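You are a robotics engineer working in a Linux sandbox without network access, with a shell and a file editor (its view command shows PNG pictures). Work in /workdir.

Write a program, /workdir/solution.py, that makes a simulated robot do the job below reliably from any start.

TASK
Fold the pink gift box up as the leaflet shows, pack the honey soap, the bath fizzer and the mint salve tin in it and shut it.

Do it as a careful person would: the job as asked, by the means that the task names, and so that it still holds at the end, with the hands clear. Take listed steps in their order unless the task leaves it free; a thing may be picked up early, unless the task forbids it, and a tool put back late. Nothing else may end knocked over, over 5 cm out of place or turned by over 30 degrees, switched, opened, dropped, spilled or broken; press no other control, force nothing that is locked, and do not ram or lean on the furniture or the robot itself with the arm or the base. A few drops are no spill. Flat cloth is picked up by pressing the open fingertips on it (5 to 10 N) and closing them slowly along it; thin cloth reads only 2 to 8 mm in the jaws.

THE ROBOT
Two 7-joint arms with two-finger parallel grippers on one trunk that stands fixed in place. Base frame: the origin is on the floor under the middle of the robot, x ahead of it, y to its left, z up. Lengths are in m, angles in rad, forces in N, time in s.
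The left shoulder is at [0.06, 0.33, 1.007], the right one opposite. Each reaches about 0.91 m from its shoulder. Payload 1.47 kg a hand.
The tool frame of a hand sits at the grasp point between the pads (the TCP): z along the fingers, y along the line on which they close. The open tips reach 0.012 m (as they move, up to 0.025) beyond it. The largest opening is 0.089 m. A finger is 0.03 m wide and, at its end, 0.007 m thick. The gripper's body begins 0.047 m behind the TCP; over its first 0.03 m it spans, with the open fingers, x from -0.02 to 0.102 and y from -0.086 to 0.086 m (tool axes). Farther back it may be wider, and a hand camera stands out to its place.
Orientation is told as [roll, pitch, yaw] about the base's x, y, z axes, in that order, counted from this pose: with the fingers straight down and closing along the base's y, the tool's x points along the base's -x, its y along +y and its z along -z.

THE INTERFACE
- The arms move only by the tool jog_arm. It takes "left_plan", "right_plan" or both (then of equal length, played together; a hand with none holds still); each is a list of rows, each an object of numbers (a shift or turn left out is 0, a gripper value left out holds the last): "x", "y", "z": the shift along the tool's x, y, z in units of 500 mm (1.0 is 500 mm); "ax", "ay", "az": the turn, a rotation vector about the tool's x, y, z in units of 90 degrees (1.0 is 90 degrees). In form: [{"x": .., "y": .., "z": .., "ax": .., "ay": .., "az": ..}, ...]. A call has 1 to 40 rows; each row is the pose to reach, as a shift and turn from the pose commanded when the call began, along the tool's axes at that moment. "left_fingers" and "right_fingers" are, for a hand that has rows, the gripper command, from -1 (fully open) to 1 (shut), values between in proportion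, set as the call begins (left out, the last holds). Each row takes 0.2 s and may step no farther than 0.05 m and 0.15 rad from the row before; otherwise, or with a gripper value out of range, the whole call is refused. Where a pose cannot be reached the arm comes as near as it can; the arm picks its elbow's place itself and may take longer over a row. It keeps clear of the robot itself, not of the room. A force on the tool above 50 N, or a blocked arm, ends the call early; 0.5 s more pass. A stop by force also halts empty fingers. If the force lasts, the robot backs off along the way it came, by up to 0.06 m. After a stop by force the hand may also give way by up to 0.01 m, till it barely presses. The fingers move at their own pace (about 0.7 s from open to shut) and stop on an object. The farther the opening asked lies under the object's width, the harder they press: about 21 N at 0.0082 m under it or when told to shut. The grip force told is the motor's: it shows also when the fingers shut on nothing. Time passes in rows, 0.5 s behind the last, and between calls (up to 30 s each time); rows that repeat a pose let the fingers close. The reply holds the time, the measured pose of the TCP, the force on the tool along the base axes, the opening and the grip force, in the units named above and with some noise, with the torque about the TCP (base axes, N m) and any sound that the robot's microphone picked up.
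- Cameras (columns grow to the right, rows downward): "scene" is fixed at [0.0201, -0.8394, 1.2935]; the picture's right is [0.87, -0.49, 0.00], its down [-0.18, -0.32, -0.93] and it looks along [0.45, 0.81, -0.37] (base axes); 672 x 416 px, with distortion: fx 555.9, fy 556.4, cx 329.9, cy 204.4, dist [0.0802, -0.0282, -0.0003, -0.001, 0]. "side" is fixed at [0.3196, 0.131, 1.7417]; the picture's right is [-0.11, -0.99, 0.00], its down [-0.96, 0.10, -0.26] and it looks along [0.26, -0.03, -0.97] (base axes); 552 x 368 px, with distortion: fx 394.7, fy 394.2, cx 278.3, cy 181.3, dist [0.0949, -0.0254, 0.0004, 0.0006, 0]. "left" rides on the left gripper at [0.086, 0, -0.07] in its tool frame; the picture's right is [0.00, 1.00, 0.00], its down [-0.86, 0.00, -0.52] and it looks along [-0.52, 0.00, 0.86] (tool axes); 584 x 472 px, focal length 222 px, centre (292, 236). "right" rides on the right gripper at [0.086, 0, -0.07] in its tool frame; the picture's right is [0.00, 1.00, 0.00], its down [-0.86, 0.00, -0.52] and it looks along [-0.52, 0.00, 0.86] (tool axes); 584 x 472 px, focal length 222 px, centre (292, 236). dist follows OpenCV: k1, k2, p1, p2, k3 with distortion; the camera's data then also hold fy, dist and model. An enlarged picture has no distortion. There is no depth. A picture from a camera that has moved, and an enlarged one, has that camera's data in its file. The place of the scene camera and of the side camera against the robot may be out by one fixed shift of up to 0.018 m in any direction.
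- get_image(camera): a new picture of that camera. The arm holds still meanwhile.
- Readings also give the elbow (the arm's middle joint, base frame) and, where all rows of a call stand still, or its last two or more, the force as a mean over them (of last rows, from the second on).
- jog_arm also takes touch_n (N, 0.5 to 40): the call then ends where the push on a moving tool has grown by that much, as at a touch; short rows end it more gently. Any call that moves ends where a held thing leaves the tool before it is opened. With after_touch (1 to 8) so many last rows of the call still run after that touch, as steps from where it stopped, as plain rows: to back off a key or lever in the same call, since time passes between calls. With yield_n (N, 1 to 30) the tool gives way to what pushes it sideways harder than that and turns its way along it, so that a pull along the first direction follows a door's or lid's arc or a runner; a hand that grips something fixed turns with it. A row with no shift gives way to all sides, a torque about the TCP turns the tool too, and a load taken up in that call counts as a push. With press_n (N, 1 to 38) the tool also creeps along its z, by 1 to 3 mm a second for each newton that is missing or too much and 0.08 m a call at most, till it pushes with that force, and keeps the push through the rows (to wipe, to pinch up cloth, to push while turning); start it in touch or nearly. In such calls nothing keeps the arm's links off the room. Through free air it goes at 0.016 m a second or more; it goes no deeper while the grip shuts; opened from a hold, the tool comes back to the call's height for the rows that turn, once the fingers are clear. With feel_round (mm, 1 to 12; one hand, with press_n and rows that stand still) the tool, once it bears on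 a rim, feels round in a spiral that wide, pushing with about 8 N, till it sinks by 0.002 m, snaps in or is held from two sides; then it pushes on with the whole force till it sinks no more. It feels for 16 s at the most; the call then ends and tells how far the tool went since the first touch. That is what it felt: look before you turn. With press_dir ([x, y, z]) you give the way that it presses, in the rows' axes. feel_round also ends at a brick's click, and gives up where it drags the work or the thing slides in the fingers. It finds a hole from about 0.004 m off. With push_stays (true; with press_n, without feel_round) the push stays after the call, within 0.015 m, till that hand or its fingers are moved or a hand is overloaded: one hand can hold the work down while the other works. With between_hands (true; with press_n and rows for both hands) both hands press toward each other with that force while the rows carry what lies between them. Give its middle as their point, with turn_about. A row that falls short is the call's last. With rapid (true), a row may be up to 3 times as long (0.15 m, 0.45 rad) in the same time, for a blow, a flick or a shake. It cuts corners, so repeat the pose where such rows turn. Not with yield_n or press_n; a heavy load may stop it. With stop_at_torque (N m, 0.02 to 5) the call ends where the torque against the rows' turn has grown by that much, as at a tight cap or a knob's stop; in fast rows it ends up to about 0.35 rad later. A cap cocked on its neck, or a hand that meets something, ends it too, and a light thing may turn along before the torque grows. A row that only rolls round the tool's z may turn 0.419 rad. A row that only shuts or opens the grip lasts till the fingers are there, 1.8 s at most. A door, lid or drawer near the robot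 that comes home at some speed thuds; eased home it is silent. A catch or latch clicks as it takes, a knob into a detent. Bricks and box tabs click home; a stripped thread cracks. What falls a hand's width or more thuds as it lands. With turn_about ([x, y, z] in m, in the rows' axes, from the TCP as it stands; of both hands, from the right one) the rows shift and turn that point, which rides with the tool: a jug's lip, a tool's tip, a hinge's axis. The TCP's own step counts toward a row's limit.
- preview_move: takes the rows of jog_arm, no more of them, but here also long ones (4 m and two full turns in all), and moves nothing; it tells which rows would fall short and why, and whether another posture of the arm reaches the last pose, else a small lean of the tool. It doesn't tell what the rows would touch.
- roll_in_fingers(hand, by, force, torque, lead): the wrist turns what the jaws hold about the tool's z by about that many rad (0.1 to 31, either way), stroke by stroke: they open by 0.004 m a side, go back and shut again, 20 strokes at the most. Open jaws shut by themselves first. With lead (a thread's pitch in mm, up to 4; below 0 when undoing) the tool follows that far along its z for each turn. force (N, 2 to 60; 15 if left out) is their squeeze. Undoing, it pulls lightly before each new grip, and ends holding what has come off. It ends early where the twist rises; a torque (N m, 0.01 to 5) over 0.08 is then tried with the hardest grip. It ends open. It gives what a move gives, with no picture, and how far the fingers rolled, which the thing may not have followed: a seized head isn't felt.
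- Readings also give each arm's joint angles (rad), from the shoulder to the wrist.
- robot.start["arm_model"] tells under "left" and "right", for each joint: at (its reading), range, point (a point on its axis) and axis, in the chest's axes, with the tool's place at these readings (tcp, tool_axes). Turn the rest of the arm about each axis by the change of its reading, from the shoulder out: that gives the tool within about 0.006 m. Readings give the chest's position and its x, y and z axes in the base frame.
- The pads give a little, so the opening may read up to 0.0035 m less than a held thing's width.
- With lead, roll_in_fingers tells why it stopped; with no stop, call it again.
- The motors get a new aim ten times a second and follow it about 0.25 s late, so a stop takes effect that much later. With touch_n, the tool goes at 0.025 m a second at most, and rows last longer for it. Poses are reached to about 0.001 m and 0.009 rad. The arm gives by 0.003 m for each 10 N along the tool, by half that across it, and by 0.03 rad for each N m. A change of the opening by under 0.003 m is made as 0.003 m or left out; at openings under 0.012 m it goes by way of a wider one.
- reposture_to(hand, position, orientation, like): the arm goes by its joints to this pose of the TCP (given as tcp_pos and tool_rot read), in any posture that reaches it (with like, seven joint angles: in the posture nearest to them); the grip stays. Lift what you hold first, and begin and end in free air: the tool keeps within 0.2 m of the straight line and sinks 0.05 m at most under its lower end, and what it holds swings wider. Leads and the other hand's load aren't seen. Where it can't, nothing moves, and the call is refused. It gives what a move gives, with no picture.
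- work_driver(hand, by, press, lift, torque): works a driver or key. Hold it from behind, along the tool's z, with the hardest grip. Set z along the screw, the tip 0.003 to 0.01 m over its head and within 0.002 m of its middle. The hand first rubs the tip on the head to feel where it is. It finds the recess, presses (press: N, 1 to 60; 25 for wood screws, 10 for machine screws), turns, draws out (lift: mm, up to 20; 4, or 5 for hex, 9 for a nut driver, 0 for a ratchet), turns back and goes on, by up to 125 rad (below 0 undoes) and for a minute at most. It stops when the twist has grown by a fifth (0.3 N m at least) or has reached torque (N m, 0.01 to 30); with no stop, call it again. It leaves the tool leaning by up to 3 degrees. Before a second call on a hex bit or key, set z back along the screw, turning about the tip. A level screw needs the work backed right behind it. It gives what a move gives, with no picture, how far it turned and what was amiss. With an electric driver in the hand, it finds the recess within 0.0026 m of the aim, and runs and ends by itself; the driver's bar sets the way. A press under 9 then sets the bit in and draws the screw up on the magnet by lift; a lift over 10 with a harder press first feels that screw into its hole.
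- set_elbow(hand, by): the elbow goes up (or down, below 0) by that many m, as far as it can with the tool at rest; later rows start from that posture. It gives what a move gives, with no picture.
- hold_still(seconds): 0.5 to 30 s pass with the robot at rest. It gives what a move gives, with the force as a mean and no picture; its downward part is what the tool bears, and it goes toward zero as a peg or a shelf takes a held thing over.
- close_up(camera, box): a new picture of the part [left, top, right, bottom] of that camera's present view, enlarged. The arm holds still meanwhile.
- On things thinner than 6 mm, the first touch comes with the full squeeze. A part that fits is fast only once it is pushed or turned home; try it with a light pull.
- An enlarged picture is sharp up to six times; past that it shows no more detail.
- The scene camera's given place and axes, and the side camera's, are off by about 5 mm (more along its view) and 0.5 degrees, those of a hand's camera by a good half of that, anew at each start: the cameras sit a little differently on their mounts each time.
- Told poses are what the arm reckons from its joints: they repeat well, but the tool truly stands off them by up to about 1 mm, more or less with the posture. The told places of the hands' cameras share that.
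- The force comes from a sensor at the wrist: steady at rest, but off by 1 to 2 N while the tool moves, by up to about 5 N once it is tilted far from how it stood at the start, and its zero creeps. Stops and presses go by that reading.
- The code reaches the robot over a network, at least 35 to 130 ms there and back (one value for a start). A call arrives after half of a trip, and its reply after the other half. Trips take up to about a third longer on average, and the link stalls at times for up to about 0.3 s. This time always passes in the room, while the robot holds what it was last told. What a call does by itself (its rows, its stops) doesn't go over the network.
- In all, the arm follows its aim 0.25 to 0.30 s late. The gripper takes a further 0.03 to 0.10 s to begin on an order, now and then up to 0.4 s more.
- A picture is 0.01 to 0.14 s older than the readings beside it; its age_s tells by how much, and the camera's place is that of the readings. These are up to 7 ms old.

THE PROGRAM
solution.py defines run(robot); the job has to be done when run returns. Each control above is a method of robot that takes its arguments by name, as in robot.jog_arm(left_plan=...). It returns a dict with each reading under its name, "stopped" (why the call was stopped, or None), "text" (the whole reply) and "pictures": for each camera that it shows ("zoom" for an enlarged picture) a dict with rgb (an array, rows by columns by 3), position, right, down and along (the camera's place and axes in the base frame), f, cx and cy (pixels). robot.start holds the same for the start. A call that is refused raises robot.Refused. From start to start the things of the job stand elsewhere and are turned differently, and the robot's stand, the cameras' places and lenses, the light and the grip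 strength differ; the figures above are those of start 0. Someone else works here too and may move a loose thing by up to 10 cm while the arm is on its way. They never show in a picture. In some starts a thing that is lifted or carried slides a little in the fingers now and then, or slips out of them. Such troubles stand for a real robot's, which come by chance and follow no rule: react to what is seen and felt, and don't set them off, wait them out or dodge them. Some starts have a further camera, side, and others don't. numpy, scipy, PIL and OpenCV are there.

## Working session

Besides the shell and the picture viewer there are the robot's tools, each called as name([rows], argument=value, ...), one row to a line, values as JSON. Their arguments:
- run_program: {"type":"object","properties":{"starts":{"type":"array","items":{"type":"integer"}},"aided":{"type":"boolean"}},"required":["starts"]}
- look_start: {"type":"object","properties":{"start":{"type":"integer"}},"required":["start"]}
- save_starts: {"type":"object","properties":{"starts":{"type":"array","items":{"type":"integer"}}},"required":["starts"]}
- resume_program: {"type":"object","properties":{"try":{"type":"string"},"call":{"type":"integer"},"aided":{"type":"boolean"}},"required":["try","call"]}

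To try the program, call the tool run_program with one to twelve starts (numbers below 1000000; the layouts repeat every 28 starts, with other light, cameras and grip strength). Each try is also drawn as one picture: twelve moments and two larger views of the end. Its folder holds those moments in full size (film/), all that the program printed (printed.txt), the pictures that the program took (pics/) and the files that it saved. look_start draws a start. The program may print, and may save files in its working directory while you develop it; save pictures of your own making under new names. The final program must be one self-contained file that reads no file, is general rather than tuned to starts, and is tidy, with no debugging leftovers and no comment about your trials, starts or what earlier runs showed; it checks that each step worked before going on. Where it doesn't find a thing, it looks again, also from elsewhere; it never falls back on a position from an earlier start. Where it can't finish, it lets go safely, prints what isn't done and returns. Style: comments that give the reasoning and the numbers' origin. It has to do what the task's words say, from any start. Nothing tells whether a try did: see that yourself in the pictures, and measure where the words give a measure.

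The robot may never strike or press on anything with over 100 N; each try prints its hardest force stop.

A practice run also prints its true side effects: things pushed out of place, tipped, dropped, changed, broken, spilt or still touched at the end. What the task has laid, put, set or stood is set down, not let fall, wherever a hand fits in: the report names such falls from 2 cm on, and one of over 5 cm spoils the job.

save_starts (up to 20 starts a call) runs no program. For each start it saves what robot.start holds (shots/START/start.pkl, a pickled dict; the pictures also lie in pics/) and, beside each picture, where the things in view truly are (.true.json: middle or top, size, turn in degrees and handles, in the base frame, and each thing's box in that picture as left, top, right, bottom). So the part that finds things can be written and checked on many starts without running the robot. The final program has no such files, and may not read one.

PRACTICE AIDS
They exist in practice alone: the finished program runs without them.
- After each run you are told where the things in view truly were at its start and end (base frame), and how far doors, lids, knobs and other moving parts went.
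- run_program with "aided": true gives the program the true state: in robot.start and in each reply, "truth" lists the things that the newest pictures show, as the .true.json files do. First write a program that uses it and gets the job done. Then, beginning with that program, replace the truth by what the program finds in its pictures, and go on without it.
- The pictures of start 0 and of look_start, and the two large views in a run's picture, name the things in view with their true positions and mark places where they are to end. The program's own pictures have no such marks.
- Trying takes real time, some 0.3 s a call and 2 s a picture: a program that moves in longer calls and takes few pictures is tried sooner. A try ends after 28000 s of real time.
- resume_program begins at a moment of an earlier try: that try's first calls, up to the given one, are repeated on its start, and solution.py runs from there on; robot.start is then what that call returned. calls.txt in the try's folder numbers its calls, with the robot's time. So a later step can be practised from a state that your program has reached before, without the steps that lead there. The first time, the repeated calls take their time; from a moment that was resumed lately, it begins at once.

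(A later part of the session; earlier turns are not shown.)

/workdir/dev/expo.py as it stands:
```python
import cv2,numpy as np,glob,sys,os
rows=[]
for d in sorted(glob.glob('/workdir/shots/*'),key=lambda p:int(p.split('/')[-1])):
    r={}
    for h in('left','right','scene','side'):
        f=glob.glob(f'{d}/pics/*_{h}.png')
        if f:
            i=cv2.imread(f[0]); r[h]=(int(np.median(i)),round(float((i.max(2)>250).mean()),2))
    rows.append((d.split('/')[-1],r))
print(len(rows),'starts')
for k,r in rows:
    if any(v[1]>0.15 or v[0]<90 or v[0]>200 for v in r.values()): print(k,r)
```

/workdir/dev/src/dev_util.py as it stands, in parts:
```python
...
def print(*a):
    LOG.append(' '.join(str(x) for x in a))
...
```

```bash
cd /workdir && sed -n 1290,1640p solution.py
```

```text
        hand.follow(*[grip(a) for a in np.linspace(angle, at_rest(angle), 10)[1:]])

    def let_go(self, hand, away=75):
        hand.loaded = False
        hand.grip(24)
        hand.follow(backed(hand.aim, away))

    def carry(self, hand, grip, goal):
        """Slide the box over the table by a pinched wall; grip gives the hand's pose for each frame on the way."""
        hand.follow(*[grip(frame) for frame in between(self.box, goal)[1:]], step=15)
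        self.box = goal

    def side_grip(self, side, end, angle, box=None):
        """The tips stay 32 mm from the crease, so that they clear the base when the side is bent far over."""
        return pinch(box or self.box, {SIDE[side]: angle}, SIDE[side], (side * (HALF_X + 32), end * 20),
                     -side * X, end * Y)

    def take_side(self, hand, side, end):
        """Below 76 degrees the left wrist would pass its stretched posture. Wider fingers gather a lower side."""
        angle = np.clip(self.angles[SIDE[side]] + 12, 76, 88)
        self.take(hand, lambda: self.side_grip(side, end, angle), 46 if angle > 76 else 62, 'side')
        hand.follow(self.side_grip(side, end, 88), step=8)

    def carry_by_side(self, hand, end, goal):
        self.carry(hand, lambda frame: self.side_grip(-1, end, 88, frame), goal)

    def take_first_side(self, goal):
        """Pinch the side that was raised first, with a hand that can carry it all the way to the goal."""
        for hand, end in ((self.left, 1), (self.left, -1), (self.right, -1), (self.right, 1)):
            if all(hand.can_take(self.side_grip(-1, end, 88, frame)) for frame in between(self.box, goal)[::6]):
                self.withdraw(*[other for other in self.rig.hands if other is not hand])
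                self.take_side(hand, -1, end)
                return hand, end
        raise Trouble('the box is out of reach')

    def front_grip(self, box=None):
        """The finished front wall, 10 mm thick, pinched from above."""
        return (box or self.box).pose((0, -EAR_Y, 20), tool(-Z, X), (0, 0, tip_reach(10)))

    def carry_by_front(self, goal):
        if not self.right.loaded:
            self.withdraw(self.left)
            self.take(self.right, self.front_grip, 30, 'front wall')
        self.carry(self.right, lambda frame: raised(self.front_grip(frame), 0.5), goal)

    def fetch(self, goal):
        """Bring the box to a place, unless it is there. While it has flat panels, goods may be in their way."""
        if 'front' not in self.locked:
            self.clear_way(between(self.box, goal), 3)
        if self.box_is_at(goal):
            return
        if 'front' in self.locked:
            hand = self.right
            self.carry_by_front(goal)
        else:
            hand, end = self.take_first_side(goal)
            self.carry_by_side(hand, end, goal)
        self.let_go(hand, 90)
        self.locate(hand)
        self.withdraw(hand)

    def edge_lift(self, hand, crease, hinge, out, length, rise, ease, camera):
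        """Lift a flat panel's edge by one fingertip's friction, till it stays high enough to get a finger under it.

        The panel runs from hinge along out for length. Its edge is lifted by rise, about 45 degrees, where friction
        gives out; the tip then draws back to ease from the hinge and ends on the table beside the edge. The result is
        a function that gives the hand's pose for the tip's distance from the hinge and its height.
        """
        newtons = 13  # with less the tip slips; with more the blank slides under the holding hand
        rot = tool(-out * sind(5) - Z * cosd(5), camera)  # this lean keeps the other tip off the card
        tip = fingertip(rot, out, 40)

        def at(reach, height):
            return self.box.pose(hinge + reach * out + height * Z, rot, tip)

        def push():
            return (hand.force - zero) @ self.box.rot @ out

        def height():
            return self.box.local(hand.where(tip))[2]

        for _ in range(4):
            hand.follow(at(length + 6, 90), opening=40, rest=1)
            self.locate(hand)
            if self.angles.get(crease, 0) > 11:  # the edge is 10 mm up already
                break
            self.work_on(crease)
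            hand.follow(at(length + 6, 30))
            hand.approach(at(length + 6, 7))
            hand.follow(rest=3)
            zero = hand.force
            hand.touch(-11 * Z)
            # The tip stays pressed on the table, or it would ride over the edge. The arm gives 1 mm for about 1.8 N.
            reach, level = length - newtons / 2, height() - 0.5
            for _ in range(4):
                hand.follow(at(reach, level), step=3, rest=2)
                if push() > newtons - 1:
                    break
                reach -= (newtons - push()) / 1.8
            # Along the edge's arc, keeping up the push. The card resists speed: over 2 degrees a row, the tip slips.
            while push() > 0.3 * newtons and height() < rise:
                level += 3.3
                slope = np.tan(np.arcsin((height() + MID) / length))
                reach -= 3.3 * slope + np.clip((newtons - push()) / 2.5, -1.5, 1.5)
                hand.follow(at(reach, level), step=1.2, rest=1)
            if push() > 0.3 * newtons:
                self.rig.wait(3)
                hand.follow(at(ease, rise + 0.3), step=4)
                break
            hand.follow(at(length + 6, height() + 3), step=4)
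        else:
            raise Trouble('a panel does not lift off the table')
        hand.follow(at(length + 6, 0.6 * rise), at(length + 6, 2), step=4)
        return at

    def release(self, hand):
        """A press is ended before the fingers open, or the hand would slide down the card and strike the table."""
        hand.loaded = False
        with suppress(Trouble):
            hand.let_up(3)
        hand.follow(opening=min(hand.width + 22, OPEN), rest=3, may_stop=True)
        hand.follow(backed(hand.aim, 80), step=15, may_stop=True)

    def free_hands(self):
        """From any state: put a good that is still held back where it came from, let go of the card and withdraw."""
        good = self.carried
        if good and abs(self.right.width - good.size[1]) < 8:
            with suppress(Trouble):
                self.set_down(Frame(good.frame.origin, good.hold[0]))
        self.carried = None
        for hand in self.rig.hands:
            if hand.aim[0][2] < self.level + 255 or hand.loaded:
                with suppress(Trouble):
                    self.release(hand)
        for hand in self.rig.hands:
            with suppress(Trouble):
                self.withdraw(hand)


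# ---------------------------------------------------------------------------------------------------------------------
# The job
# ---------------------------------------------------------------------------------------------------------------------

class Job(Handling):
    """The steps, in the leaflet's order. Each can be begun again from any state that it may have been broken off in.

    Pairs of numbers are (y, z) in the box's frame. There the front wall stands from y = -83 to -73 and the back wall
    from 80 to 83, and both are about 52 high.
    """

    def __init__(self, robot):
        super().__init__(robot)
        self.plan = None

    def steps(self):
        return [(self.survey, 'find the box and the goods'),
                (self.lay_out, 'lay the box out'),
                (self.calibrate, 'check the cameras against the box'),
                (self.first_side, 'fold up the first side'),
                (self.second_side, 'fold up the second side'),
                (self.front_ears, 'fold in the front ears'),
                (self.front_wall, 'raise the front wall and roll it over'),
                (self.back_ears, 'fold in the back ears'),
                (self.back_wall, 'raise the back wall'),
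                (self.lid_parts, 'fold the wings and the flap'),
                (self.pack, 'pack the soap, the fizzer and the tin'),
                (self.shut_lid, 'shut the lid')]

    def do(self, step):
        """Tells whether a step came off within six attempts. Whatever breaks one off, the hands end free and clear.

        From the third attempt on, a close look needs to confirm less, since the box has then been found from above
        twice and it is more likely that the close view is poor.
        """
        for attempt in range(6):
            self.least_share = LIKELY if attempt < 2 else PASSABLE
            try:
                if attempt and self.table:
                    self.find_box()
                    self.withdraw(self.left)
                step()
                return True
            except Exception as trouble:
                print(f'Trouble: {trouble}. Letting go.')
                self.free_hands()
        return False

    # Laying out. Fingertips can drag the flat blank, but have too little lever to turn it. So it is dragged, as it
    # lies, to where one side can be raised, and is then turned by that side.

    def plan_first_lift(self):
        """Where to raise the first side, with which hand, and toward which end of the box that hand's camera points.

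        Places on a 10 mm grid cost their distance from the station, and more wherever the blank would pass within
        20 mm of an obstacle. The right hand costs 40 mm more, since it has to hand the side over to the left one.
        The lifting tip comes down 146 mm from the box's middle, and needs table under it.
        """
        table, yaw, goal = self.table, self.box.yaw, self.twist_place
        places = self.station.origin + 10 * np.array([(x, y - 8, 0) for x, y in np.ndindex(16, 28)])
        corners = np.vstack([slab[::2] for slab in slabs(Frame((0, 0, 0), 0), {})])
        cost = np.linalg.norm(places - self.station.origin, axis=1)
        for t in np.linspace(0, 1, 30):
            for middle, turned in ((self.box.origin + t * (places - self.box.origin), yaw),
                                   (places + t * (goal.origin - places), (1 - t) * yaw)):
                room = table.read(table.to_obstacle, middle[:, None] + corners @ turn(Z, turned).T)
                cost += np.maximum(20 - room.reshape(len(places), -1).min(axis=1), 0)
        for choice in np.r_[cost, cost + 40].argsort():
            place = Frame(places[choice % len(places)], yaw)
            lifter, holder = self.rig.hands[::1 if choice < len(places) else -1]
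            end = lifter.side * (1 if cosd(yaw) > 0 else -1)
            if (place.point((-146, 20 * end, 0))[0] > table.edge + 16
                    and holder.can_take(raised(self.holding(-end, 40, place), 40))
                    and all(lifter.can_take(self.side_grip(-1, end, a, place)) for a in (75, 90))):
                return place, lifter.name, end
        raise Trouble('there is no room to fold the box')

    def lay_out(self):
        """Drag the blank to its planned place. The pads grip it with 8 N on them, and creep by about 3 % of the way."""
        hand = self.left
        self.plan = self.plan_first_lift()
        place = self.plan[0]
        for attempt in range(6):
            self.clear_way(between(self.box, place) + between(place, self.twist_place), 12 if attempt else 20)
            check(abs(self.box.yaw - place.yaw) < 12, 'the box has turned')
            way = place.origin - self.box.origin
            if np.linalg.norm(way) < 8:
                return
            hand.follow(raised(self.on_base(), 120), raised(self.on_base(), 25), opening=OPEN)
            hand.approach(raised(self.on_base(), 2))
            hand.press(8)
            hand.shift(1.03 * way, step=8, press_n=8)
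            hand.let_up(20)
            self.box = Frame(self.box.origin + way, self.box.yaw)
            self.find_box()
        raise Trouble('the flat box does not slide')

    # The sides. One that stands at over 48 degrees can be pinched as it is; a lower one has to be lifted first.

    def raise_side(self, lifter, holder, side, end):
        """Lift a side's edge, sweep the side upright from below, and pinch it.

        The holder presses with 34 N, near the most that the robot gives, against the 13 N of the lift.
        """
        lifter.travel(self.box.pose((side * 120, end * 120, 160), tool(-Z, end * Y)), height=self.level + 160)
        self.locate(lifter)
        self.hold_base(holder, -end, 34, brace=4 * side * X)
        at = self.edge_lift(lifter, SIDE[side], vec(side * HALF_X, end * 20, 0), side * X, 49.2, 33, 36, end * Y)
        # The pad bears on the edge, with the tip 10 to 20 mm below it.
        lifter.follow(*[at(46 * cosd(a) + MID * sind(a), 49.2 * sind(a) - 8.5 - a / 7) for a in range(15, 91, 3)],
                      step=4)
        lifter.follow(self.side_grip(side, end, 90), step=5, opening=14)
        self.clamp(lifter, 'side')
        self.leave_base(holder, -end)

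    def crease_side(self, hand, side, end, angle=149):
        """Sides have to rest square, or their ears prop the front wall. Past 140 degrees the ears get bent back."""
        self.crease(hand, lambda a: self.side_grip(side, end, a), 90, angle, 12)
        ears = -10 if angle > 140 else 0
        self.angles |= {SIDE[side]: at_rest(angle) - 2, FRONT_EAR[side]: ears, BACK_EAR[side]: ears}

    def leave_side(self, hand, side):
        self.let_go(hand, 90)
        self.locate(hand)
        check(self.angles[SIDE[side]] > 80, 'a side does not stay up')
        self.unsure = ()

    def first_side(self):
        if self.angles.get(SIDE[-1], 0) < 48:
            if not self.box_is_at(self.plan[0], 12):
                self.lay_out()
            _, lifter, end = self.plan
            hand, holder = self.rig.hands[::1 if lifter == 'left' else -1]
            self.withdraw(holder)
            self.raise_side(hand, holder, -1, end)
            self.withdraw(holder)
        else:
            self.clear_way(between(self.box, self.twist_place), 3)
            hand, end = self.take_first_side(self.twist_place)
        self.carry_by_side(hand, end, self.twist_place)
        if hand is self.right:  # it can twist only far enough for the side to stand while the hands change
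            self.crease_side(hand, -1, end, 122)
            self.let_go(hand)
            hand, end = self.take_first_side(self.twist_place)
            self.carry_by_side(hand, end, self.twist_place)
        self.crease_side(hand, -1, end)
        self.carry_by_side(hand, end, self.station)
        self.leave_side(hand, -1)

    def second_side(self):
        self.fetch(self.station)
        if self.angles.get(SIDE[1], 0) < 48:
            self.raise_side(self.left, self.right, 1, 1)
        else:
            self.take_side(self.left, 1, 1)
        self.crease_side(self.left, 1, 1)
        self.leave_side(self.left, 1)

    # The ears and the front wall.

    def fold_ear(self, hand, side, end):
        """Pinch an ear from above and twist it in; a push would only bend the side.

        It has to rest nearly square (87 degrees, from 146), or the wall that comes up against it lifts it. An ear that
        has been worked on may stand at any angle, so it is gathered with wide fingers from the middle of its swing.
        """
        ear = (BACK_EAR if end > 0 else FRONT_EAR)[side]
        if ear in self.locked:
            return
        start, opening = (40, 80) if ear in self.unsure else (-10, 36)

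        def grip(angle=start):
            return pinch(self.box, {SIDE[side]: 88.5, ear: angle}, ear, (side * (HALF_X + 21), end * (EAR_Y + 36)),
                         -side * X, -side * end * Y)

        self.take(hand, grip, opening, 'ear', [grip(70)])
        self.work_on(ear)
        self.crease(hand, grip, start, 146, 10)
        self.let_go(hand)
        self.angles[ear] = 87
        self.locate(hand)
        check(self.angles[ear] > 72, 'an ear does not stay in')
        self.angles[ear], self.unsure = 87, ()
        self.locked.add(ear)

    def front_ears(self):
        """The left hand holds the box by its flat back wall, which leaves the right one room over the base."""
        self.fetch(self.station)
        self.hold_base(self.left, 1, 20, offset=100)
        for side in (1, -1):
            self.fold_ear(self.right, side, -1)
        self.right.travel(self.box.pose((0, -160, 140), tool(-Z, X)))
        self.left.let_up(15)
        self.rig.clicks = 0

    def astride(self, inner, lean, width, x=0):
        """The right hand across the front wall, by its fingertip on the box's side, and leaning away from the box."""
        rot = tool(Y * sind(lean) - Z * cosd(lean), X)
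        return self.box.pose((x, *inner), rot, fingertip(rot, Y, width))

    def curl_front(self, hand):
        """Lift the far edge of the front's three panels, and sweep them upright from below so that they stay curled.

        Friction can't lift all three at once; the first lift bends them at the rim, 53.6 mm from the edge.
        """
        at = self.edge_lift(hand, 'front', vec(0, -130.6, 0), -Y, 53.6, 38, 46, X)
        hand.follow(*[at(np.interp(a, (8, 30), (98, 95)) * cosd(a) - WALL, 98 * sind(a) - 11 - a / 7)
                      for a in range(8, 93, 4)], step=4)
        self.rig.wait(5)
        hand.follow(at(-10, 74), at(36, 62), at(60, 62), at(60, 110), step=12)
        self.angles |= CURLED
```

```bash
cd /workdir && sed -n 1640,1970p solution.py
```

```text
    def poker(self, y, z, lean, x=0):
        """The shut right hand, leaning away from the box's front, by the upper edge of its tips (6.3 mm thick each)."""
        rot = tool(Y * sind(lean) - Z * cosd(lean), X)
        return self.box.pose((x, y, z), rot, (0, 6.3 * np.sign(rot[2, 1]), tip_reach(0)))

    def break_rim(self, hand):
        """Bend the rim's crease by itself, so that it is the one that gives in the roll.

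        A crease that has yielded takes a third less to bend again (0.16 N m against 0.22). Were that true only of the
        inner half's, all of the roll would go into it, and the tabs would end up hanging over their slots. So the ends
        of the shut fingers press on the rim's far corner, where they have no lever on that crease.
        """
        hand.follow(self.poker(-185, 110, 20), opening=0, rest=3)
        zero = hand.force
        # The wall is pushed up from below till the ears stop it; the fingers then come over that corner, at (-79, 57).
        hand.follow(*[self.poker(y, z, 50) for y, z in ((-185, 35), (-104, 35), (-83, 42), (-83, 55), (-75, 62))],
                    step=8)
        x, y, z = 0, -68, 56
        hand.follow(self.poker(-70, 60, 35), self.poker(y, z, 20), step=2, swing=3, rest=2)
        # The rim is 6.7 mm wide, so it yields at about 25 N. A fifth of the push goes inward, to keep the wall from
        # falling away; twice that would force the ears aside. The arm gives 1 mm for about 2 N.
        for newtons in (15, 19, 23, 27, 30, 30, 30, 30, 30):
            missing = vec(0, newtons / 5, -newtons) - (zero - hand.force) @ self.box.rot
            x, y, z = (x, y, z) + np.clip(missing / 2, -3, 3)
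            hand.follow(self.poker(y, z, 20, x), step=2, rest=2)
        self.rig.wait(4)
        hand.follow(self.poker(-74, 61, 20), self.poker(-120, 60, 20), self.astride((-185, 110), 0, 0), step=8)
        self.angles |= RIM_BROKEN | {'inner': self.angles['inner']}

    def roll_over(self, hand):
        """One fingertip rolls the inner half over the ears, while the other holds the outer half upright."""
        def spread(*steps):
            """Each step gives the places of both tips, from which the hand's lean and opening follow."""
            for inner, outer in steps:
                span = vec(*inner) - outer
                width, lean = np.linalg.norm(span), np.degrees(np.arctan2(span[1], span[0]))
                hand.follow(self.astride(inner, lean, width), step=3, swing=4, opening=width)

        hand.follow(self.astride((-175, 110), 45, 50), opening=50)
        hand.follow(*[self.astride(p, 45, 50) for p in ((-175, 60), (-146, 62), (-114, 80))], step=8)
        self.angles |= HALF_ROLLED
        # To keep the bend in the rim's crease, the tip first presses only 15 mm from the top of the wall.
        spread(((-92, 74), (-114, 44)), ((-76, 66), (-93, 40)), ((-71, 61), (-84, 37)), ((-68, 56), (-83, 32)),
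               ((-66, 51), (-83, 27)), ((-66, 47), (-83, 23)))
        self.rig.wait(8)
        # Then it goes out to 40 mm from the rim, near the tabs, and swings the inner half down.
        spread(((-58, 50), (-83, 27)), ((-38, 46), (-83, 32)), ((-38, 32), (-83, 28)), ((-46, 20), (-83, 20)),
               ((-52, 15), (-83, 15)), ((-58, 11), (-83, 11)))
        self.rig.wait(4)
        # Squeezed and drawn outward, the two halves close up to 10 mm. The tabs then stand over their slots.
        for y, width in ((-63, 20), (-68, 15), (-73, 0), (-77, 0), (-81, 0), (-85, 0)):
            hand.follow(self.astride((y, 10), 0, max(width, 10)), step=3, opening=width, rest=3)
            if hand.width < 10.5:
                break
        hand.press(30)  # enough for both tabs at once
        hand.let_up(0)
        hand.grip(30)
        hand.let_up(60)
        # A press on the rim with shut fingers levels it, and seats a tab that isn't home yet.
        hand.follow(self.astride((-78, 75), 0, 0), opening=0, rest=3)
        hand.follow(self.astride((-78, 57), 0, 0))
        hand.press(18)
        hand.let_up(50)

    def front_wall(self):
        """Each of the two tabs clicks as it goes home. That locks the front wall, and the sides by their ears."""
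        hand = self.right
        if self.rig.clicks < 2:
            self.fetch(self.station)
            hand.travel(self.box.pose((0, -190, 140), tool(-Z, X)))
            self.hold_base(self.left, 1, 34)
            if self.angles.get('front', 0) < 18:
                self.curl_front(hand)
            self.locate(hand)
            check(self.angles['front'] > 14, 'the front wall does not stay curled')
            self.break_rim(hand)
            self.locate(hand)
            check(self.angles['front'] > 35, 'the front wall does not stay up')
            self.roll_over(hand)
            self.leave_base(self.left, 1)
        check(self.rig.clicks >= 2, 'the tabs of the front wall did not click home')
        self.locked |= {*CURLED, *SIDE.values()}
        self.angles |= dict.fromkeys(self.locked, 90)
        self.unsure = ()

    def back_ears(self):
        """The right hand holds the box down by its rim, leaning out of the left one's way.

        The tips then bear by their lower edge, 4.8 mm farther out than their middle; that edge is set mid-rim.
        """
        hand = self.right
        self.fetch(self.station)
        hand.travel(raised(self.front_grip(), 85))
        self.locate(hand)
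        hand.follow(self.astride((-74, 100), 40, 0, 30), opening=0)
        hand.approach(self.astride((-74, 62), 40, 0, 30))
        hand.press(12)
        for side in (1, -1):
            self.fold_ear(self.left, side, 1)
        hand.let_up(40)

    # The back wall, the wings and the flap. All through these the right hand holds the box by its front wall.

    def flap_grip(self, back, lid=0, angle=0, box=None):
        return pinch(box or self.box, {'back': back, 'lid': lid, 'flap': angle}, 'flap', (0, 300), -Y, X)

    def view_lid(self, part):
        """The back wall creeps under the lid's weight, so it is measured before each pinch, from above the part."""
        self.work_on('back', part)
        x = 82 * part[1] if part in WING.values() else 0
        self.left.travel(self.box.pose((x, 190, 280), upright(90)), height=self.level + 220)
        self.locate(self.left)

    def back_wall(self):
        """Tip the box by 15 degrees, which lifts the flap 100 mm off the table, and raise the wall by the flap.

        The wall's crease has the longest lever, so it alone yields. Its ears stop it at square, and it springs back
        to about 37 degrees until the lid is shut.
        """
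        left, right = self.left, self.right
        self.carry_by_front(self.station)
        self.work_on('back')
        tipped = [self.box.tipped(vec(0, -83, 0), angle) for angle in (0, 5, 10, 15)]
        box, start = tipped[-1], self.angles['back']
        try:
            right.follow(*[self.front_grip(frame) for frame in tipped[1:]], swing=3)
            grip = self.flap_grip(start - 2, -1, 0, box)  # the lid sags by that much
            left.travel(backed(grip, 60), [grip], height=self.level + 130)
            left.grip(50)
            left.approach(grip)
            self.clamp(left, 'flap')
            # A pull of 2 mm keeps the creases in between straight.
            left.follow(*[backed(self.flap_grip(a, box=box), 2) for a in np.linspace(start, 90, 19)[1:]], step=12)
            self.rig.wait(10)
            left.follow(*[self.flap_grip(a, box=box) for a in range(85, 45, -5)], step=15)
        finally:  # the box must be level again before the right hand may let go of it
            self.let_go(left)
            right.follow(*[self.front_grip(frame) for frame in tipped[-2::-1]], swing=3)
        self.angles |= {'back': 37, 'lid': 0}
        self.view_lid('flap')
        check(self.angles['back'] > 28, 'the back wall does not stay up')

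    def crease_on_lid(self, name, grip, opening, back, angle, before=None):
        """Pinch a part of the lid and crease it. Lowering the wall to back first brings a long twist within reach."""
        self.work_on('back', name)
        hand, start, hung = self.left, self.angles[name], self.angles['back']
        back = min(back, hung)
        before = before or backed(grip(hung, start), 60)
        hand.travel(before, [grip(hung, start), grip(back, (start + angle) / 2)], height=self.level + 210)
        hand.grip(opening)
        hand.approach(grip(hung, start))
        self.clamp(hand, 'lid')
        hand.follow(*[grip(b, start) for b in np.linspace(hung, back, 4)[1:]], step=15)
        self.crease(hand, lambda a: grip(back, a), start, angle, 10 if angle > 130 else 6)
        self.let_go(hand)
        self.angles |= {name: at_rest(angle), 'back': min(back + 2, hung)}
        self.view_lid(name)

    def wing_grip(self, side, slant):
        """A function of the wall's and the wing's angles. slant is the angle between the fingers and the crease."""
        way = -Y * cosd(slant) - side * X * sind(slant)
        return lambda back, angle: pinch(self.box, self.angles | {'back': back, WING[side]: angle}, WING[side],
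                                         (side * 114.5, 240), way, -side * X)

    def lid_parts(self):
        """The wings have to rest square to slide into the box, which takes two grips.

        A flat wing can be reached only along its crease, and that way the hand meets the lid beyond 120 degrees. Once
        it stands, it is pinched from its edge and twisted on to 150. The flap is left springy, at about 70 degrees,
        since only its rubbing on the front wall keeps the lid shut.
        """
        if not self.right.loaded:
            self.carry_by_front(self.station)
            self.view_lid(self.unsure[-1])
        self.angles = dict.fromkeys(WING.values(), 0) | self.angles
        for side in (1, -1):
            if self.angles[WING[side]] < 58:
                before = backed(self.wing_grip(side, 8)(self.angles['back'], self.angles[WING[side]]), 60)
                self.crease_on_lid(WING[side], self.wing_grip(side, 18), 60, 90, 120, before)
                check(self.angles[WING[side]] > 58, 'a wing does not stay up')
        for side in (-1, 1, -1, 1):
            if self.angles[WING[side]] < 82:
                self.crease_on_lid(WING[side], self.wing_grip(side, 68), 40, 25, 150)
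        check(min(self.angles[wing] for wing in WING.values()) > 75, 'a wing does not stay up')
        if self.angles['flap'] < 55:
            self.crease_on_lid('flap', lambda back, angle: self.flap_grip(back, self.angles['lid'], angle), 60, 20, 122)
        check(self.angles['flap'] > 55, 'the flap does not stay up')
        self.carry_by_front(self.last_place)
        self.let_go(self.right, 100)
        self.unsure = ()

    # Packing.

    def is_packed(self, good):
        """Whether a good lies inside, 8 mm from the walls that take the wings and the flap, and off other berths."""
        x, y, _ = self.box.local(good.solid(good.frame)[0]).T
        return abs(x).max() < 77 and y.min() > -65 and y.max() < 80 and all(
            good.overlap(good.frame, other, other.in_berth(self.box)) < 80 for other in self.goods if other is not good)

    def look_into_box(self):
        """A good counts as packed only while it is seen there."""
        self.over_box(self.right)
        view = self.locate(self.right)
        for good in self.goods:
            frame = good.find([view], self.level)
            good.frame = frame or (self.hunt(good) if self.is_packed(good) else good.frame)

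    def pack(self):
        """A good that lies amiss in the box comes first, since it may be on another's berth."""
        self.fetch(self.last_place)
        self.withdraw(self.left)
        for _ in range(7):
            self.look_into_box()
            waiting = [good for good in self.goods if not self.is_packed(good)]
            if not waiting:
                return
            good = min(waiting, key=lambda g: abs(self.box.local(g.frame.origin)).max() > HALF_X)
            self.pick(good)
            if good.hold[1] > 15:  # a hand that leans farther doesn't fit in the box
                self.put_aside()
                self.pick(good)
            self.set_down(good.in_berth(self.box))
        raise Trouble('the goods do not stay in their places in the box')

    # Shutting. The left hand brings the lid down, and the right one tucks the flap in behind the front wall.

    def lid_hand(self, spot, lean, width=OPEN):
        """The left hand, leaning in from behind the box, by its leading fingertip."""
        rot = tool(-Y * sind(lean) - Z * cosd(lean), X)
        return self.box.pose((0, *spot), rot, fingertip(rot, -Y, width))

    def on_lid(self, ajar, gap=0):
        """The leading tip on a lid that is ajar by so many degrees.

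        From 33 degrees down, the open hand spans the lid's crease: its other finger stands gap behind the back wall,
        which would otherwise give way. reach is the tip's distance from that crease.
        """
        lean = min(40, ajar + 7)
        reach = (OPEN * cosd(lean) - MID - gap) / cosd(ajar) if ajar <= 33 else np.interp(ajar, (33, 80), (73, 95))
        clear = MID + 6.3 * max(0, sind(ajar - lean))
        return self.lid_hand((HALF_Y - reach * cosd(ajar) + clear * sind(ajar),
                              MID + WALL + reach * sind(ajar) + clear * cosd(ajar)), lean)

    def tucker(self, y, z):
        """The right hand leans 55 degrees, so that its body stays clear of the lid."""
        return self.poker(y, z, 55)

    def swing_lid(self, hand):
        """Get under the lid and swing it up. The fingers stay shut till there is room to open them above the table."""
        hand.follow(self.lid_hand((325, 25), 40, 0), opening=0)
        for width, angles in ((0, range(8, 33, 4)), (OPEN, range(48, 89, 4))):
            hand.grip(width)
            hand.follow(*[self.lid_hand((HALF_Y + 5 + r * cosd(a), MID + r * sind(a)), 40, width)
                          for a in angles for r in [np.interp(a, (32, 65, 88), (185, 178, 145))]], step=12)
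        hand.follow(*[self.on_lid(a, 5) for a in (80, 75, 70, 60, 55, 50, 45, 40, 35)], step=6)

    def right_back_wall(self, hand):
        """For a lid that has sprung open again, with both of its creases bent.

        A push on the lid would then land the wings on the back ears. So the wall is pushed upright first, and the
        leading finger is spread over the lid from there.
        """
        hand.follow(self.lid_hand((150, 63), 50, 30), opening=30, step=20)
        hand.follow(self.lid_hand((66, 63), 50, 30), step=5)
        for width, lean, height in ((45, 47, 39), (60, 44, 38), (75, 42, 37), (OPEN, 40, 36)):
            tip = 86 - width * cosd(lean), height + width * sind(lean)
            hand.follow(self.lid_hand(tip, lean, width), opening=width, step=4)

    def is_shut(self):
        """Look from above, and leave both hands clear.

        The lid has to be level within 6 degrees. The pink must also fill the shut box's shape and no more, since an
        open box has much the same outline; a lid that stands open makes up over half of that area.
        """
        self.withdraw(self.right)
        self.over_box(self.left, 0, 240)
        view = self.locate(self.left)
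        self.withdraw(self.left)
        return self.angles['back'] + self.angles['lid'] > 174 and view.mismatch(self.box, self.angles | SHUT) < 0.02

    def shut_lid(self):
        left, right = self.left, self.right
        if 'lid' in self.unsure and self.is_shut():
            return
        self.fetch(self.last_place)
        self.withdraw(left)
        right.travel(self.box.pose((0, -90, 150), tool(-Z, X)))
        self.locate(right)
        # The right hand backs the front wall, or bending the lid's crease would slide the box away.
        right.sweep(self.tucker(-130, 110), opening=0)
        right.follow(self.tucker(-100, 45), self.tucker(-84, 40), step=12)
        left.travel(self.lid_hand((325, 150), 40, 0), height=self.level + 240)
        self.work_on('lid')
        if self.angles['lid'] > 20:
            self.right_back_wall(left)
        else:
            self.swing_lid(left)
        # At 22 degrees the flap's edge hangs before the rim and 25 mm above it. Pushing it in slides the box onto the
        # left hand's rear finger, which closes the 5 mm gap.
        left.follow(*[self.on_lid(a, 5) for a in (32, 27, 22)], step=6)
        right.follow(self.tucker(-105, 45), self.tucker(-108, 88), self.tucker(-88, 89), step=10)
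        self.box = Frame(self.box.point((0, 5, 0)), self.box.yaw)
        right.follow(self.tucker(-80, 86), self.tucker(-72, 83), self.tucker(-63, 80), step=3)
        # Both go down together until the flap is 15 mm into the box.
        for ajar, y, z in ((19, -63, 72), (16, -64, 66), (13, -67, 65), (10, -70, 65)):
            left.follow(self.on_lid(ajar), step=3)
            right.follow(self.tucker(y, z), step=3)
        right.follow(self.tucker(-100, 70), self.tucker(-140, 110), step=10)
        # The lid has no stop and no catch. It is brought level by position, as a press would push it into the box.
        for ajar in (6, 2, 0):
            left.follow(self.on_lid(ajar, 1), step=2)
        self.rig.wait(5)
        left.let_up(10)
        left.shift(165 * Z)
        self.angles |= SHUT
        check(self.is_shut(), 'the lid does not stay shut')


def run(robot):
    job = Job(robot)
    steps = job.steps()
    for done, (step, _) in enumerate(steps):
        if not job.do(step):
            print('Not done: ' + '; '.join(words for _, words in steps[done:]) + '.')
            return
    print('The box is folded, packed and shut.')
```

save_starts(starts=[1150,2000,2001,2002,2003,2004,2005,2006,2007,2008,2009,2010,2011,2012,2013,2014,2015,2016,2017,2018])

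```text
shots/1150: start.pkl, pics/000_scene.true.json, pics/000_right.true.json, pics/000_left.true.json, pics/000_side.true.json
shots/2000: start.pkl, pics/000_scene.true.json, pics/000_right.true.json, pics/000_left.true.json, pics/000_side.true.json
shots/2001: start.pkl, pics/000_scene.true.json, pics/000_right.true.json, pics/000_left.true.json, pics/000_side.true.json
shots/2002: start.pkl, pics/000_scene.true.json, pics/000_right.true.json, pics/000_left.true.json, pics/000_side.true.json
shots/2003: start.pkl, pics/000_scene.true.json, pics/000_right.true.json, pics/000_left.true.json, pics/000_side.true.json
shots/2004: start.pkl, pics/000_scene.true.json, pics/000_right.true.json, pics/000_left.true.json, pics/000_side.true.json
shots/2005: start.pkl, pics/000_scene.true.json, pics/000_right.true.json, pics/000_left.true.json, pics/000_side.true.json
shots/2006: start.pkl, pics/000_scene.true.json, pics/000_right.true.json, pics/000_left.true.json, pics/000_side.true.json
shots/2007: start.pkl, pics/000_scene.true.json, pics/000_right.true.json, pics/000_left.true.json, pics/000_side.true.json
shots/2008: start.pkl, pics/000_scene.true.json, pics/000_right.true.json, pics/000_left.true.json, pics/000_side.true.json
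shots/2009: start.pkl, pics/000_scene.true.json, pics/000_right.true.json, pics/000_left.true.json, pics/000_side.true.json
shots/2010: start.pkl, pics/000_scene.true.json, pics/000_right.true.json, pics/000_left.true.json, pics/000_side.true.json
shots/2011: start.pkl, pics/000_scene.true.json, pics/000_right.true.json, pics/000_left.true.json, pics/000_side.true.json
shots/2012: start.pkl, pics/000_scene.true.json, pics/000_right.true.json, pics/000_left.true.json, pics/000_side.true.json
shots/2013: start.pkl, pics/000_scene.true.json, pics/000_right.true.json, pics/000_left.true.json, pics/000_side.true.json
shots/2014: start.pkl, pics/000_scene.true.json, pics/000_right.true.json, pics/000_left.true.json, pics/000_side.true.json
shots/2015: start.pkl, pics/000_scene.true.json, pics/000_right.true.json, pics/000_left.true.json, pics/000_side.true.json
shots/2016: start.pkl, pics/000_scene.true.json, pics/000_right.true.json, pics/000_left.true.json, pics/000_side.true.json
shots/2017: start.pkl, pics/000_scene.true.json, pics/000_right.true.json, pics/000_left.true.json, pics/000_side.true.json
shots/2018: start.pkl, pics/000_scene.true.json, pics/000_right.true.json, pics/000_left.true.json, pics/000_side.true.json
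```

```bash
cd /workdir && python3 dev/expo.py
```

```text
48 starts
0 {'left': (147, 0.0), 'right': (150, 0.0), 'scene': (207, 0.24), 'side': (167, 0.08)}
22 {'left': (149, 0.0), 'right': (168, 0.0), 'scene': (171, 0.0), 'side': (185, 0.21)}
1150 {'left': (144, 0.0), 'right': (254, 0.79), 'scene': (161, 0.0), 'side': (145, 0.04)}
```

```bash
cd /workdir && cat dev/rs.py | head -30; cat > solution.py <<'E'
import numpy as np
def run(robot):
    for cam in ('right','left'):
        p=robot.get_image(camera=cam); print(p['text'][-400:]); p=p['pictures'][cam]
        print(cam,p['rgb'].shape,p['rgb'].dtype,np.median(p['rgb']))
        for box in ([0,0,584,472],[200,130,460,270],[240,160,320,230]):
            try:
                r=robot.close_up(camera=cam,box=box); z=r['pictures']['zoom']
                print(box,z['rgb'].shape,np.median(z['rgb']),{k:v for k,v in z.items() if k!='rgb'})
            except Exception as e: print(box,e)
E
```

```text
# usage: rs.py exp.py [run step [last]]  -> builds solution.py (resuming at that step's saved state) and prints the call number
import sys,glob,base64,zlib,pickle
src=''.join(open(f).read() for f in sorted(glob.glob('/workdir/dev/src/[a-z]_*.py'))+sorted(glob.glob('/workdir/dev/src/dev_*.py')))
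e=open(sys.argv[1]).read(); a=sys.argv[2:]
if a and a[0]!='-':
    d=(glob.glob(f'/workdir/runs/{a[0]}') or sorted(glob.glob(f'/workdir/runs/{a[0]}*')))[-1]; b=open(f'{d}/job_{a[1]}.pkl','rb').read()
    e=e.replace('#RESUME',f"FIRST,LAST,BLOB={a[1]!r},{(a[2] if len(a)>2 else None)!r},{base64.b64encode(zlib.compress(b))!r}"); print(d.split('/')[-1],'call',pickle.loads(b)[2])
elif a: e=e.replace('#RESUME',f"LAST={a[1]!r}")
open('/workdir/solution.py','w').write(src+e); compile(src+e,'s','exec')
```

run_program(starts=[1150], aided=true)

```text
start 1150: the program ran to its end; ended at 0 s after 8 calls; force stops 0; side effects: none; picture: runs/079_start1150/film.png
truly, at the start (base frame, m): pink gift box middle [0.614, 0.183, 0.741], turned 31.0 degrees; honey soap middle [0.49, -0.191, 0.75], turned 27.0 degrees; pink gift box inside top [0.613, 0.185, 0.743], turned 31.0 degrees; bath fizzer middle [0.809, -0.039, 0.75], turned 98.0 degrees; mint salve tin middle [0.473, 0.011, 0.749], turned -44.0 degrees; pink gift box left lid wing middle [0.419, 0.312, 0.741], turned to 0.0 degrees (shut 90.0, open 0.0); pink gift box left back ear middle [0.464, 0.217, 0.741], turned to 0.0 degrees (shut 90.0, open 0.0); pink gift box lid middle [0.507, 0.361, 0.741], turned to 0.0 degrees (shut 90.0, open 0.0); pink gift box back wall middle [0.559, 0.274, 0.741], turned to -0.0 degrees (shut 90.0, open 0.0); pink gift box left side middle [0.518, 0.126, 0.741], turned to 0.0 degrees (shut 90.0, open 0.0); pink gift box lid flap middle [0.457, 0.444, 0.741], turned to 0.0 degrees (shut 90.0, open 0.0); pink gift box right lid wing middle [0.591, 0.416, 0.741], turned to 0.0 degrees (shut 90.0, open 0.0); pink gift box right back ear middle [0.654, 0.331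, 0.741], turned to 0.0 degrees (shut 90.0, open 0.0); pink gift box right side middle [0.709, 0.241, 0.741], turned to 0.0 degrees (shut 90.0, open 0.0); pink gift box left front ear middle [0.574, 0.034, 0.741], turned to -0.0 degrees (shut 90.0, open 0.0); pink gift box front wall middle [0.668, 0.092, 0.741], turned to -0.0 degrees (shut 90.0, open 0.0)
truly, at the end (base frame, m): pink gift box middle [0.614, 0.183, 0.741], turned 31.0 degrees; honey soap middle [0.49, -0.191, 0.75], turned 27.0 degrees; pink gift box inside top [0.613, 0.185, 0.743], turned 31.0 degrees; bath fizzer middle [0.809, -0.039, 0.75], turned 98.0 degrees; mint salve tin middle [0.473, 0.011, 0.749], turned -44.0 degrees; pink gift box left lid wing middle [0.419, 0.312, 0.741], turned to 0.0 degrees (shut 90.0, open 0.0); pink gift box left back ear middle [0.464, 0.217, 0.741], turned to 0.0 degrees (shut 90.0, open 0.0); pink gift box lid middle [0.507, 0.361, 0.741], turned to 0.0 degrees (shut 90.0, open 0.0); pink gift box back wall middle [0.559, 0.274, 0.741], turned to -0.0 degrees (shut 90.0, open 0.0); pink gift box left side middle [0.518, 0.126, 0.741], turned to 0.0 degrees (shut 90.0, open 0.0); pink gift box lid flap middle [0.457, 0.444, 0.741], turned to 0.0 degrees (shut 90.0, open 0.0); pink gift box right lid wing middle [0.591, 0.416, 0.741], turned to 0.0 degrees (shut 90.0, open 0.0); pink gift box right back ear middle [0.654, 0.331, 0.741], turned to 0.0 degrees (shut 90.0, open 0.0); pink gift box right side middle [0.709, 0.241, 0.741], turned to 0.0 degrees (shut 90.0, open 0.0); pink gift box left front ear middle [0.574, 0.034, 0.741], turned to -0.0 degrees (shut 90.0, open 0.0); pink gift box front wall middle [0.668, 0.092, 0.741], turned to -0.0 degrees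 (shut 90.0, open 0.0)
truly, parts that move: pink gift box left lid wing turns from 90 (shut) to 0 (open) degrees: 0 at the start, 0 to 0 on the way, 0 at the end; pink gift box left back ear turns from 90 (shut) to 0 (open) degrees: 0 at the start, 0 to 0 on the way, 0 at the end; pink gift box lid turns from 90 (shut) to 0 (open) degrees: 0 at the start, 0 to 0 on the way, 0 at the end; pink gift box back wall turns from 90 (shut) to 0 (open) degrees: -0 at the start, -0 to -0 on the way, -0 at the end; pink gift box left side turns from 90 (shut) to 0 (open) degrees: 0 at the start, 0 to 0 on the way, 0 at the end; pink gift box lid flap turns from 90 (shut) to 0 (open) degrees: 0 at the start, 0 to 0 on the way, 0 at the end; pink gift box right lid wing turns from 90 (shut) to 0 (open) degrees: 0 at the start, 0 to 0 on the way, 0 at the end; pink gift box right back ear turns from 90 (shut) to 0 (open) degrees: 0 at the start, 0 to 0 on the way, 0 at the end
taken
right (472, 584, 3) uint8 254.0
[0, 0, 584, 472] (472, 584, 3) 254.0 {'position': array([ 0.3508, -0.1561,  1.117 ]), 'right': array([-0.0011,  1.    , -0.0012]), 'down': array([0.8557, 0.0016, 0.5174]), 'along': array([ 5.174e-01, -4.000e-04, -8.557e-01]), 'f': 221.7, 'cx': 292.0, 'cy': 236.0, 'age_s': 0.025}
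[200, 130, 460, 270] (472, 584, 3) 255.0 {'position': array([ 0.3508, -0.1561,  1.117 ]), 'right': array([-0.0011,  1.    , -0.0012]), 'down': array([0.8557, 0.0016, 0.5174]), 'along': array([ 5.174e-01, -4.000e-04, -8.557e-01]), 'f': 497.9, 'cx': 206.6, 'cy': 316.9, 'age_s': 0.041}
[240, 160, 320, 230] (472, 584, 3) 255.0 {'position': array([ 0.3508, -0.1561,  1.117 ]), 'right': array([-0.001 ,  1.    , -0.0011]), 'down': array([0.8558, 0.0015, 0.5174]), 'along': array([ 5.174e-01, -4.000e-04, -8.558e-01]), 'f': 1494.8, 'cx': 372.9, 'cy': 512.5, 'age_s': 0.024}
taken
left (472, 584, 3) uint8 143.0
[0, 0, 584, 472] (472, 584, 3) 150.0 {'position': array([0.3798, 0.2798, 1.0746]), 'right': array([-1.4e-03,  1.0e+00, -9.0e-04]), 'down': array([0.8552, 0.0017, 0.5184]), 'along': array([ 5.184e-01,  1.000e-04, -8.552e-01]), 'f': 221.7, 'cx': 292.0, 'cy': 236.0, 'age_s': 0.018}
[200, 130, 460, 270] (472, 584, 3) 158.0 {'position': array([0.3798, 0.2798, 1.0746]), 'right': array([-1.4e-03,  1.0e+00, -9.0e-04]), 'down': array([0.8552, 0.0017, 0.5184]), 'along': array([ 0.5184, -0.    , -0.8552]), 'f': 497.9, 'cx': 206.6, 'cy': 316.9, 'age_s': 0.035}
[240, 160, 320, 230] (472, 584, 3) 163.0 {'position': array([0.3798, 0.2798, 1.0746]), 'right': array([-1.4e-03,  1.0e+00, -9.0e-04]), 'down': array([0.8552, 0.0017, 0.5184]), 'along': array([ 0.5184, -0.    , -0.8552]), 'f': 1494.8, 'cx': 372.9, 'cy': 512.5, 'age_s': 0.018}
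```

```bash
cd /workdir && cp dev/bak/solution_076.py solution.py
```

```text
(no output)
```

save_starts(starts=[2046,2074,2102,2130,2158,2186,2214,2242,2270,2298,2326,2354,2382,2410,2438,2466,2494,2522,2550,2578])

```text
shots/2046: start.pkl, pics/000_scene.true.json, pics/000_right.true.json, pics/000_left.true.json, pics/000_side.true.json
shots/2074: start.pkl, pics/000_scene.true.json, pics/000_right.true.json, pics/000_left.true.json, pics/000_side.true.json
shots/2102: start.pkl, pics/000_scene.true.json, pics/000_right.true.json, pics/000_left.true.json, pics/000_side.true.json
shots/2130: start.pkl, pics/000_scene.true.json, pics/000_right.true.json, pics/000_left.true.json, pics/000_side.true.json
shots/2158: start.pkl, pics/000_scene.true.json, pics/000_right.true.json, pics/000_left.true.json, pics/000_side.true.json
shots/2186: start.pkl, pics/000_scene.true.json, pics/000_right.true.json, pics/000_left.true.json, pics/000_side.true.json
shots/2214: start.pkl, pics/000_scene.true.json, pics/000_right.true.json, pics/000_left.true.json, pics/000_side.true.json
shots/2242: start.pkl, pics/000_scene.true.json, pics/000_right.true.json, pics/000_left.true.json, pics/000_side.true.json
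shots/2270: start.pkl, pics/000_scene.true.json, pics/000_right.true.json, pics/000_left.true.json, pics/000_side.true.json
shots/2298: start.pkl, pics/000_scene.true.json, pics/000_right.true.json, pics/000_left.true.json, pics/000_side.true.json
shots/2326: start.pkl, pics/000_scene.true.json, pics/000_right.true.json, pics/000_left.true.json, pics/000_side.true.json
shots/2354: start.pkl, pics/000_scene.true.json, pics/000_right.true.json, pics/000_left.true.json, pics/000_side.true.json
shots/2382: start.pkl, pics/000_scene.true.json, pics/000_right.true.json, pics/000_left.true.json, pics/000_side.true.json
shots/2410: start.pkl, pics/000_scene.true.json, pics/000_right.true.json, pics/000_left.true.json, pics/000_side.true.json
shots/2438: start.pkl, pics/000_scene.true.json, pics/000_right.true.json, pics/000_left.true.json, pics/000_side.true.json
shots/2466: start.pkl, pics/000_scene.true.json, pics/000_right.true.json, pics/000_left.true.json, pics/000_side.true.json
shots/2494: start.pkl, pics/000_scene.true.json, pics/000_right.true.json, pics/000_left.true.json, pics/000_side.true.json
shots/2522: start.pkl, pics/000_scene.true.json, pics/000_right.true.json, pics/000_left.true.json, pics/000_side.true.json
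shots/2550: start.pkl, pics/000_scene.true.json, pics/000_right.true.json, pics/000_left.true.json, pics/000_side.true.json
shots/2578: start.pkl, pics/000_scene.true.json, pics/000_right.true.json, pics/000_left.true.json, pics/000_side.true.json
```

save_starts(starts=[3000,3001,3002,3003,3004,3005,3006,3007,3008,3009,3010,3011,3012,3013,3014,3015,3016,3017,3018,3019])

```text
shots/3000: start.pkl, pics/000_scene.true.json, pics/000_right.true.json, pics/000_left.true.json, pics/000_side.true.json
shots/3001: start.pkl, pics/000_scene.true.json, pics/000_right.true.json, pics/000_left.true.json, pics/000_side.true.json
shots/3002: start.pkl, pics/000_scene.true.json, pics/000_right.true.json, pics/000_left.true.json, pics/000_side.true.json
shots/3003: start.pkl, pics/000_scene.true.json, pics/000_right.true.json, pics/000_left.true.json, pics/000_side.true.json
shots/3004: start.pkl, pics/000_scene.true.json, pics/000_right.true.json, pics/000_left.true.json, pics/000_side.true.json
shots/3005: start.pkl, pics/000_scene.true.json, pics/000_right.true.json, pics/000_left.true.json, pics/000_side.true.json
shots/3006: start.pkl, pics/000_scene.true.json, pics/000_right.true.json, pics/000_left.true.json, pics/000_side.true.json
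shots/3007: start.pkl, pics/000_scene.true.json, pics/000_right.true.json, pics/000_left.true.json, pics/000_side.true.json
shots/3008: start.pkl, pics/000_scene.true.json, pics/000_right.true.json, pics/000_left.true.json, pics/000_side.true.json
shots/3009: start.pkl, pics/000_scene.true.json, pics/000_right.true.json, pics/000_left.true.json, pics/000_side.true.json
shots/3010: start.pkl, pics/000_scene.true.json, pics/000_right.true.json, pics/000_left.true.json, pics/000_side.true.json
shots/3011: start.pkl, pics/000_scene.true.json, pics/000_right.true.json, pics/000_left.true.json, pics/000_side.true.json
shots/3012: start.pkl, pics/000_scene.true.json, pics/000_right.true.json, pics/000_left.true.json, pics/000_side.true.json
shots/3013: start.pkl, pics/000_scene.true.json, pics/000_right.true.json, pics/000_left.true.json, pics/000_side.true.json
shots/3014: start.pkl, pics/000_scene.true.json, pics/000_right.true.json, pics/000_left.true.json, pics/000_side.true.json
shots/3015: start.pkl, pics/000_scene.true.json, pics/000_right.true.json, pics/000_left.true.json, pics/000_side.true.json
shots/3016: start.pkl, pics/000_scene.true.json, pics/000_right.true.json, pics/000_left.true.json, pics/000_side.true.json
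shots/3017: start.pkl, pics/000_scene.true.json, pics/000_right.true.json, pics/000_left.true.json, pics/000_side.true.json
shots/3018: start.pkl, pics/000_scene.true.json, pics/000_right.true.json, pics/000_left.true.json, pics/000_side.true.json
shots/3019: start.pkl, pics/000_scene.true.json, pics/000_right.true.json, pics/000_left.true.json, pics/000_side.true.json
```

save_starts(starts=[3020,3021,3022,3023,3024,3025,3026,3027,3028,3029,3030,3031,3032,3033,3034,3035,3036,3037,3038,3039])

```text
shots/3020: start.pkl, pics/000_scene.true.json, pics/000_right.true.json, pics/000_left.true.json, pics/000_side.true.json
shots/3021: start.pkl, pics/000_scene.true.json, pics/000_right.true.json, pics/000_left.true.json, pics/000_side.true.json
shots/3022: start.pkl, pics/000_scene.true.json, pics/000_right.true.json, pics/000_left.true.json, pics/000_side.true.json
shots/3023: start.pkl, pics/000_scene.true.json, pics/000_right.true.json, pics/000_left.true.json, pics/000_side.true.json
shots/3024: start.pkl, pics/000_scene.true.json, pics/000_right.true.json, pics/000_left.true.json, pics/000_side.true.json
shots/3025: start.pkl, pics/000_scene.true.json, pics/000_right.true.json, pics/000_left.true.json, pics/000_side.true.json
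shots/3026: start.pkl, pics/000_scene.true.json, pics/000_right.true.json, pics/000_left.true.json, pics/000_side.true.json
shots/3027: start.pkl, pics/000_scene.true.json, pics/000_right.true.json, pics/000_left.true.json, pics/000_side.true.json
shots/3028: start.pkl, pics/000_scene.true.json, pics/000_right.true.json, pics/000_left.true.json, pics/000_side.true.json
shots/3029: start.pkl, pics/000_scene.true.json, pics/000_right.true.json, pics/000_left.true.json, pics/000_side.true.json
shots/3030: start.pkl, pics/000_scene.true.json, pics/000_right.true.json, pics/000_left.true.json, pics/000_side.true.json
shots/3031: start.pkl, pics/000_scene.true.json, pics/000_right.true.json, pics/000_left.true.json, pics/000_side.true.json
shots/3032: start.pkl, pics/000_scene.true.json, pics/000_right.true.json, pics/000_left.true.json, pics/000_side.true.json
shots/3033: start.pkl, pics/000_scene.true.json, pics/000_right.true.json, pics/000_left.true.json, pics/000_side.true.json
shots/3034: start.pkl, pics/000_scene.true.json, pics/000_right.true.json, pics/000_left.true.json, pics/000_side.true.json
shots/3035: start.pkl, pics/000_scene.true.json, pics/000_right.true.json, pics/000_left.true.json, pics/000_side.true.json
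shots/3036: start.pkl, pics/000_scene.true.json, pics/000_right.true.json, pics/000_left.true.json, pics/000_side.true.json
shots/3037: start.pkl, pics/000_scene.true.json, pics/000_right.true.json, pics/000_left.true.json, pics/000_side.true.json
shots/3038: start.pkl, pics/000_scene.true.json, pics/000_right.true.json, pics/000_left.true.json, pics/000_side.true.json
shots/3039: start.pkl, pics/000_scene.true.json, pics/000_right.true.json, pics/000_left.true.json, pics/000_side.true.json
```

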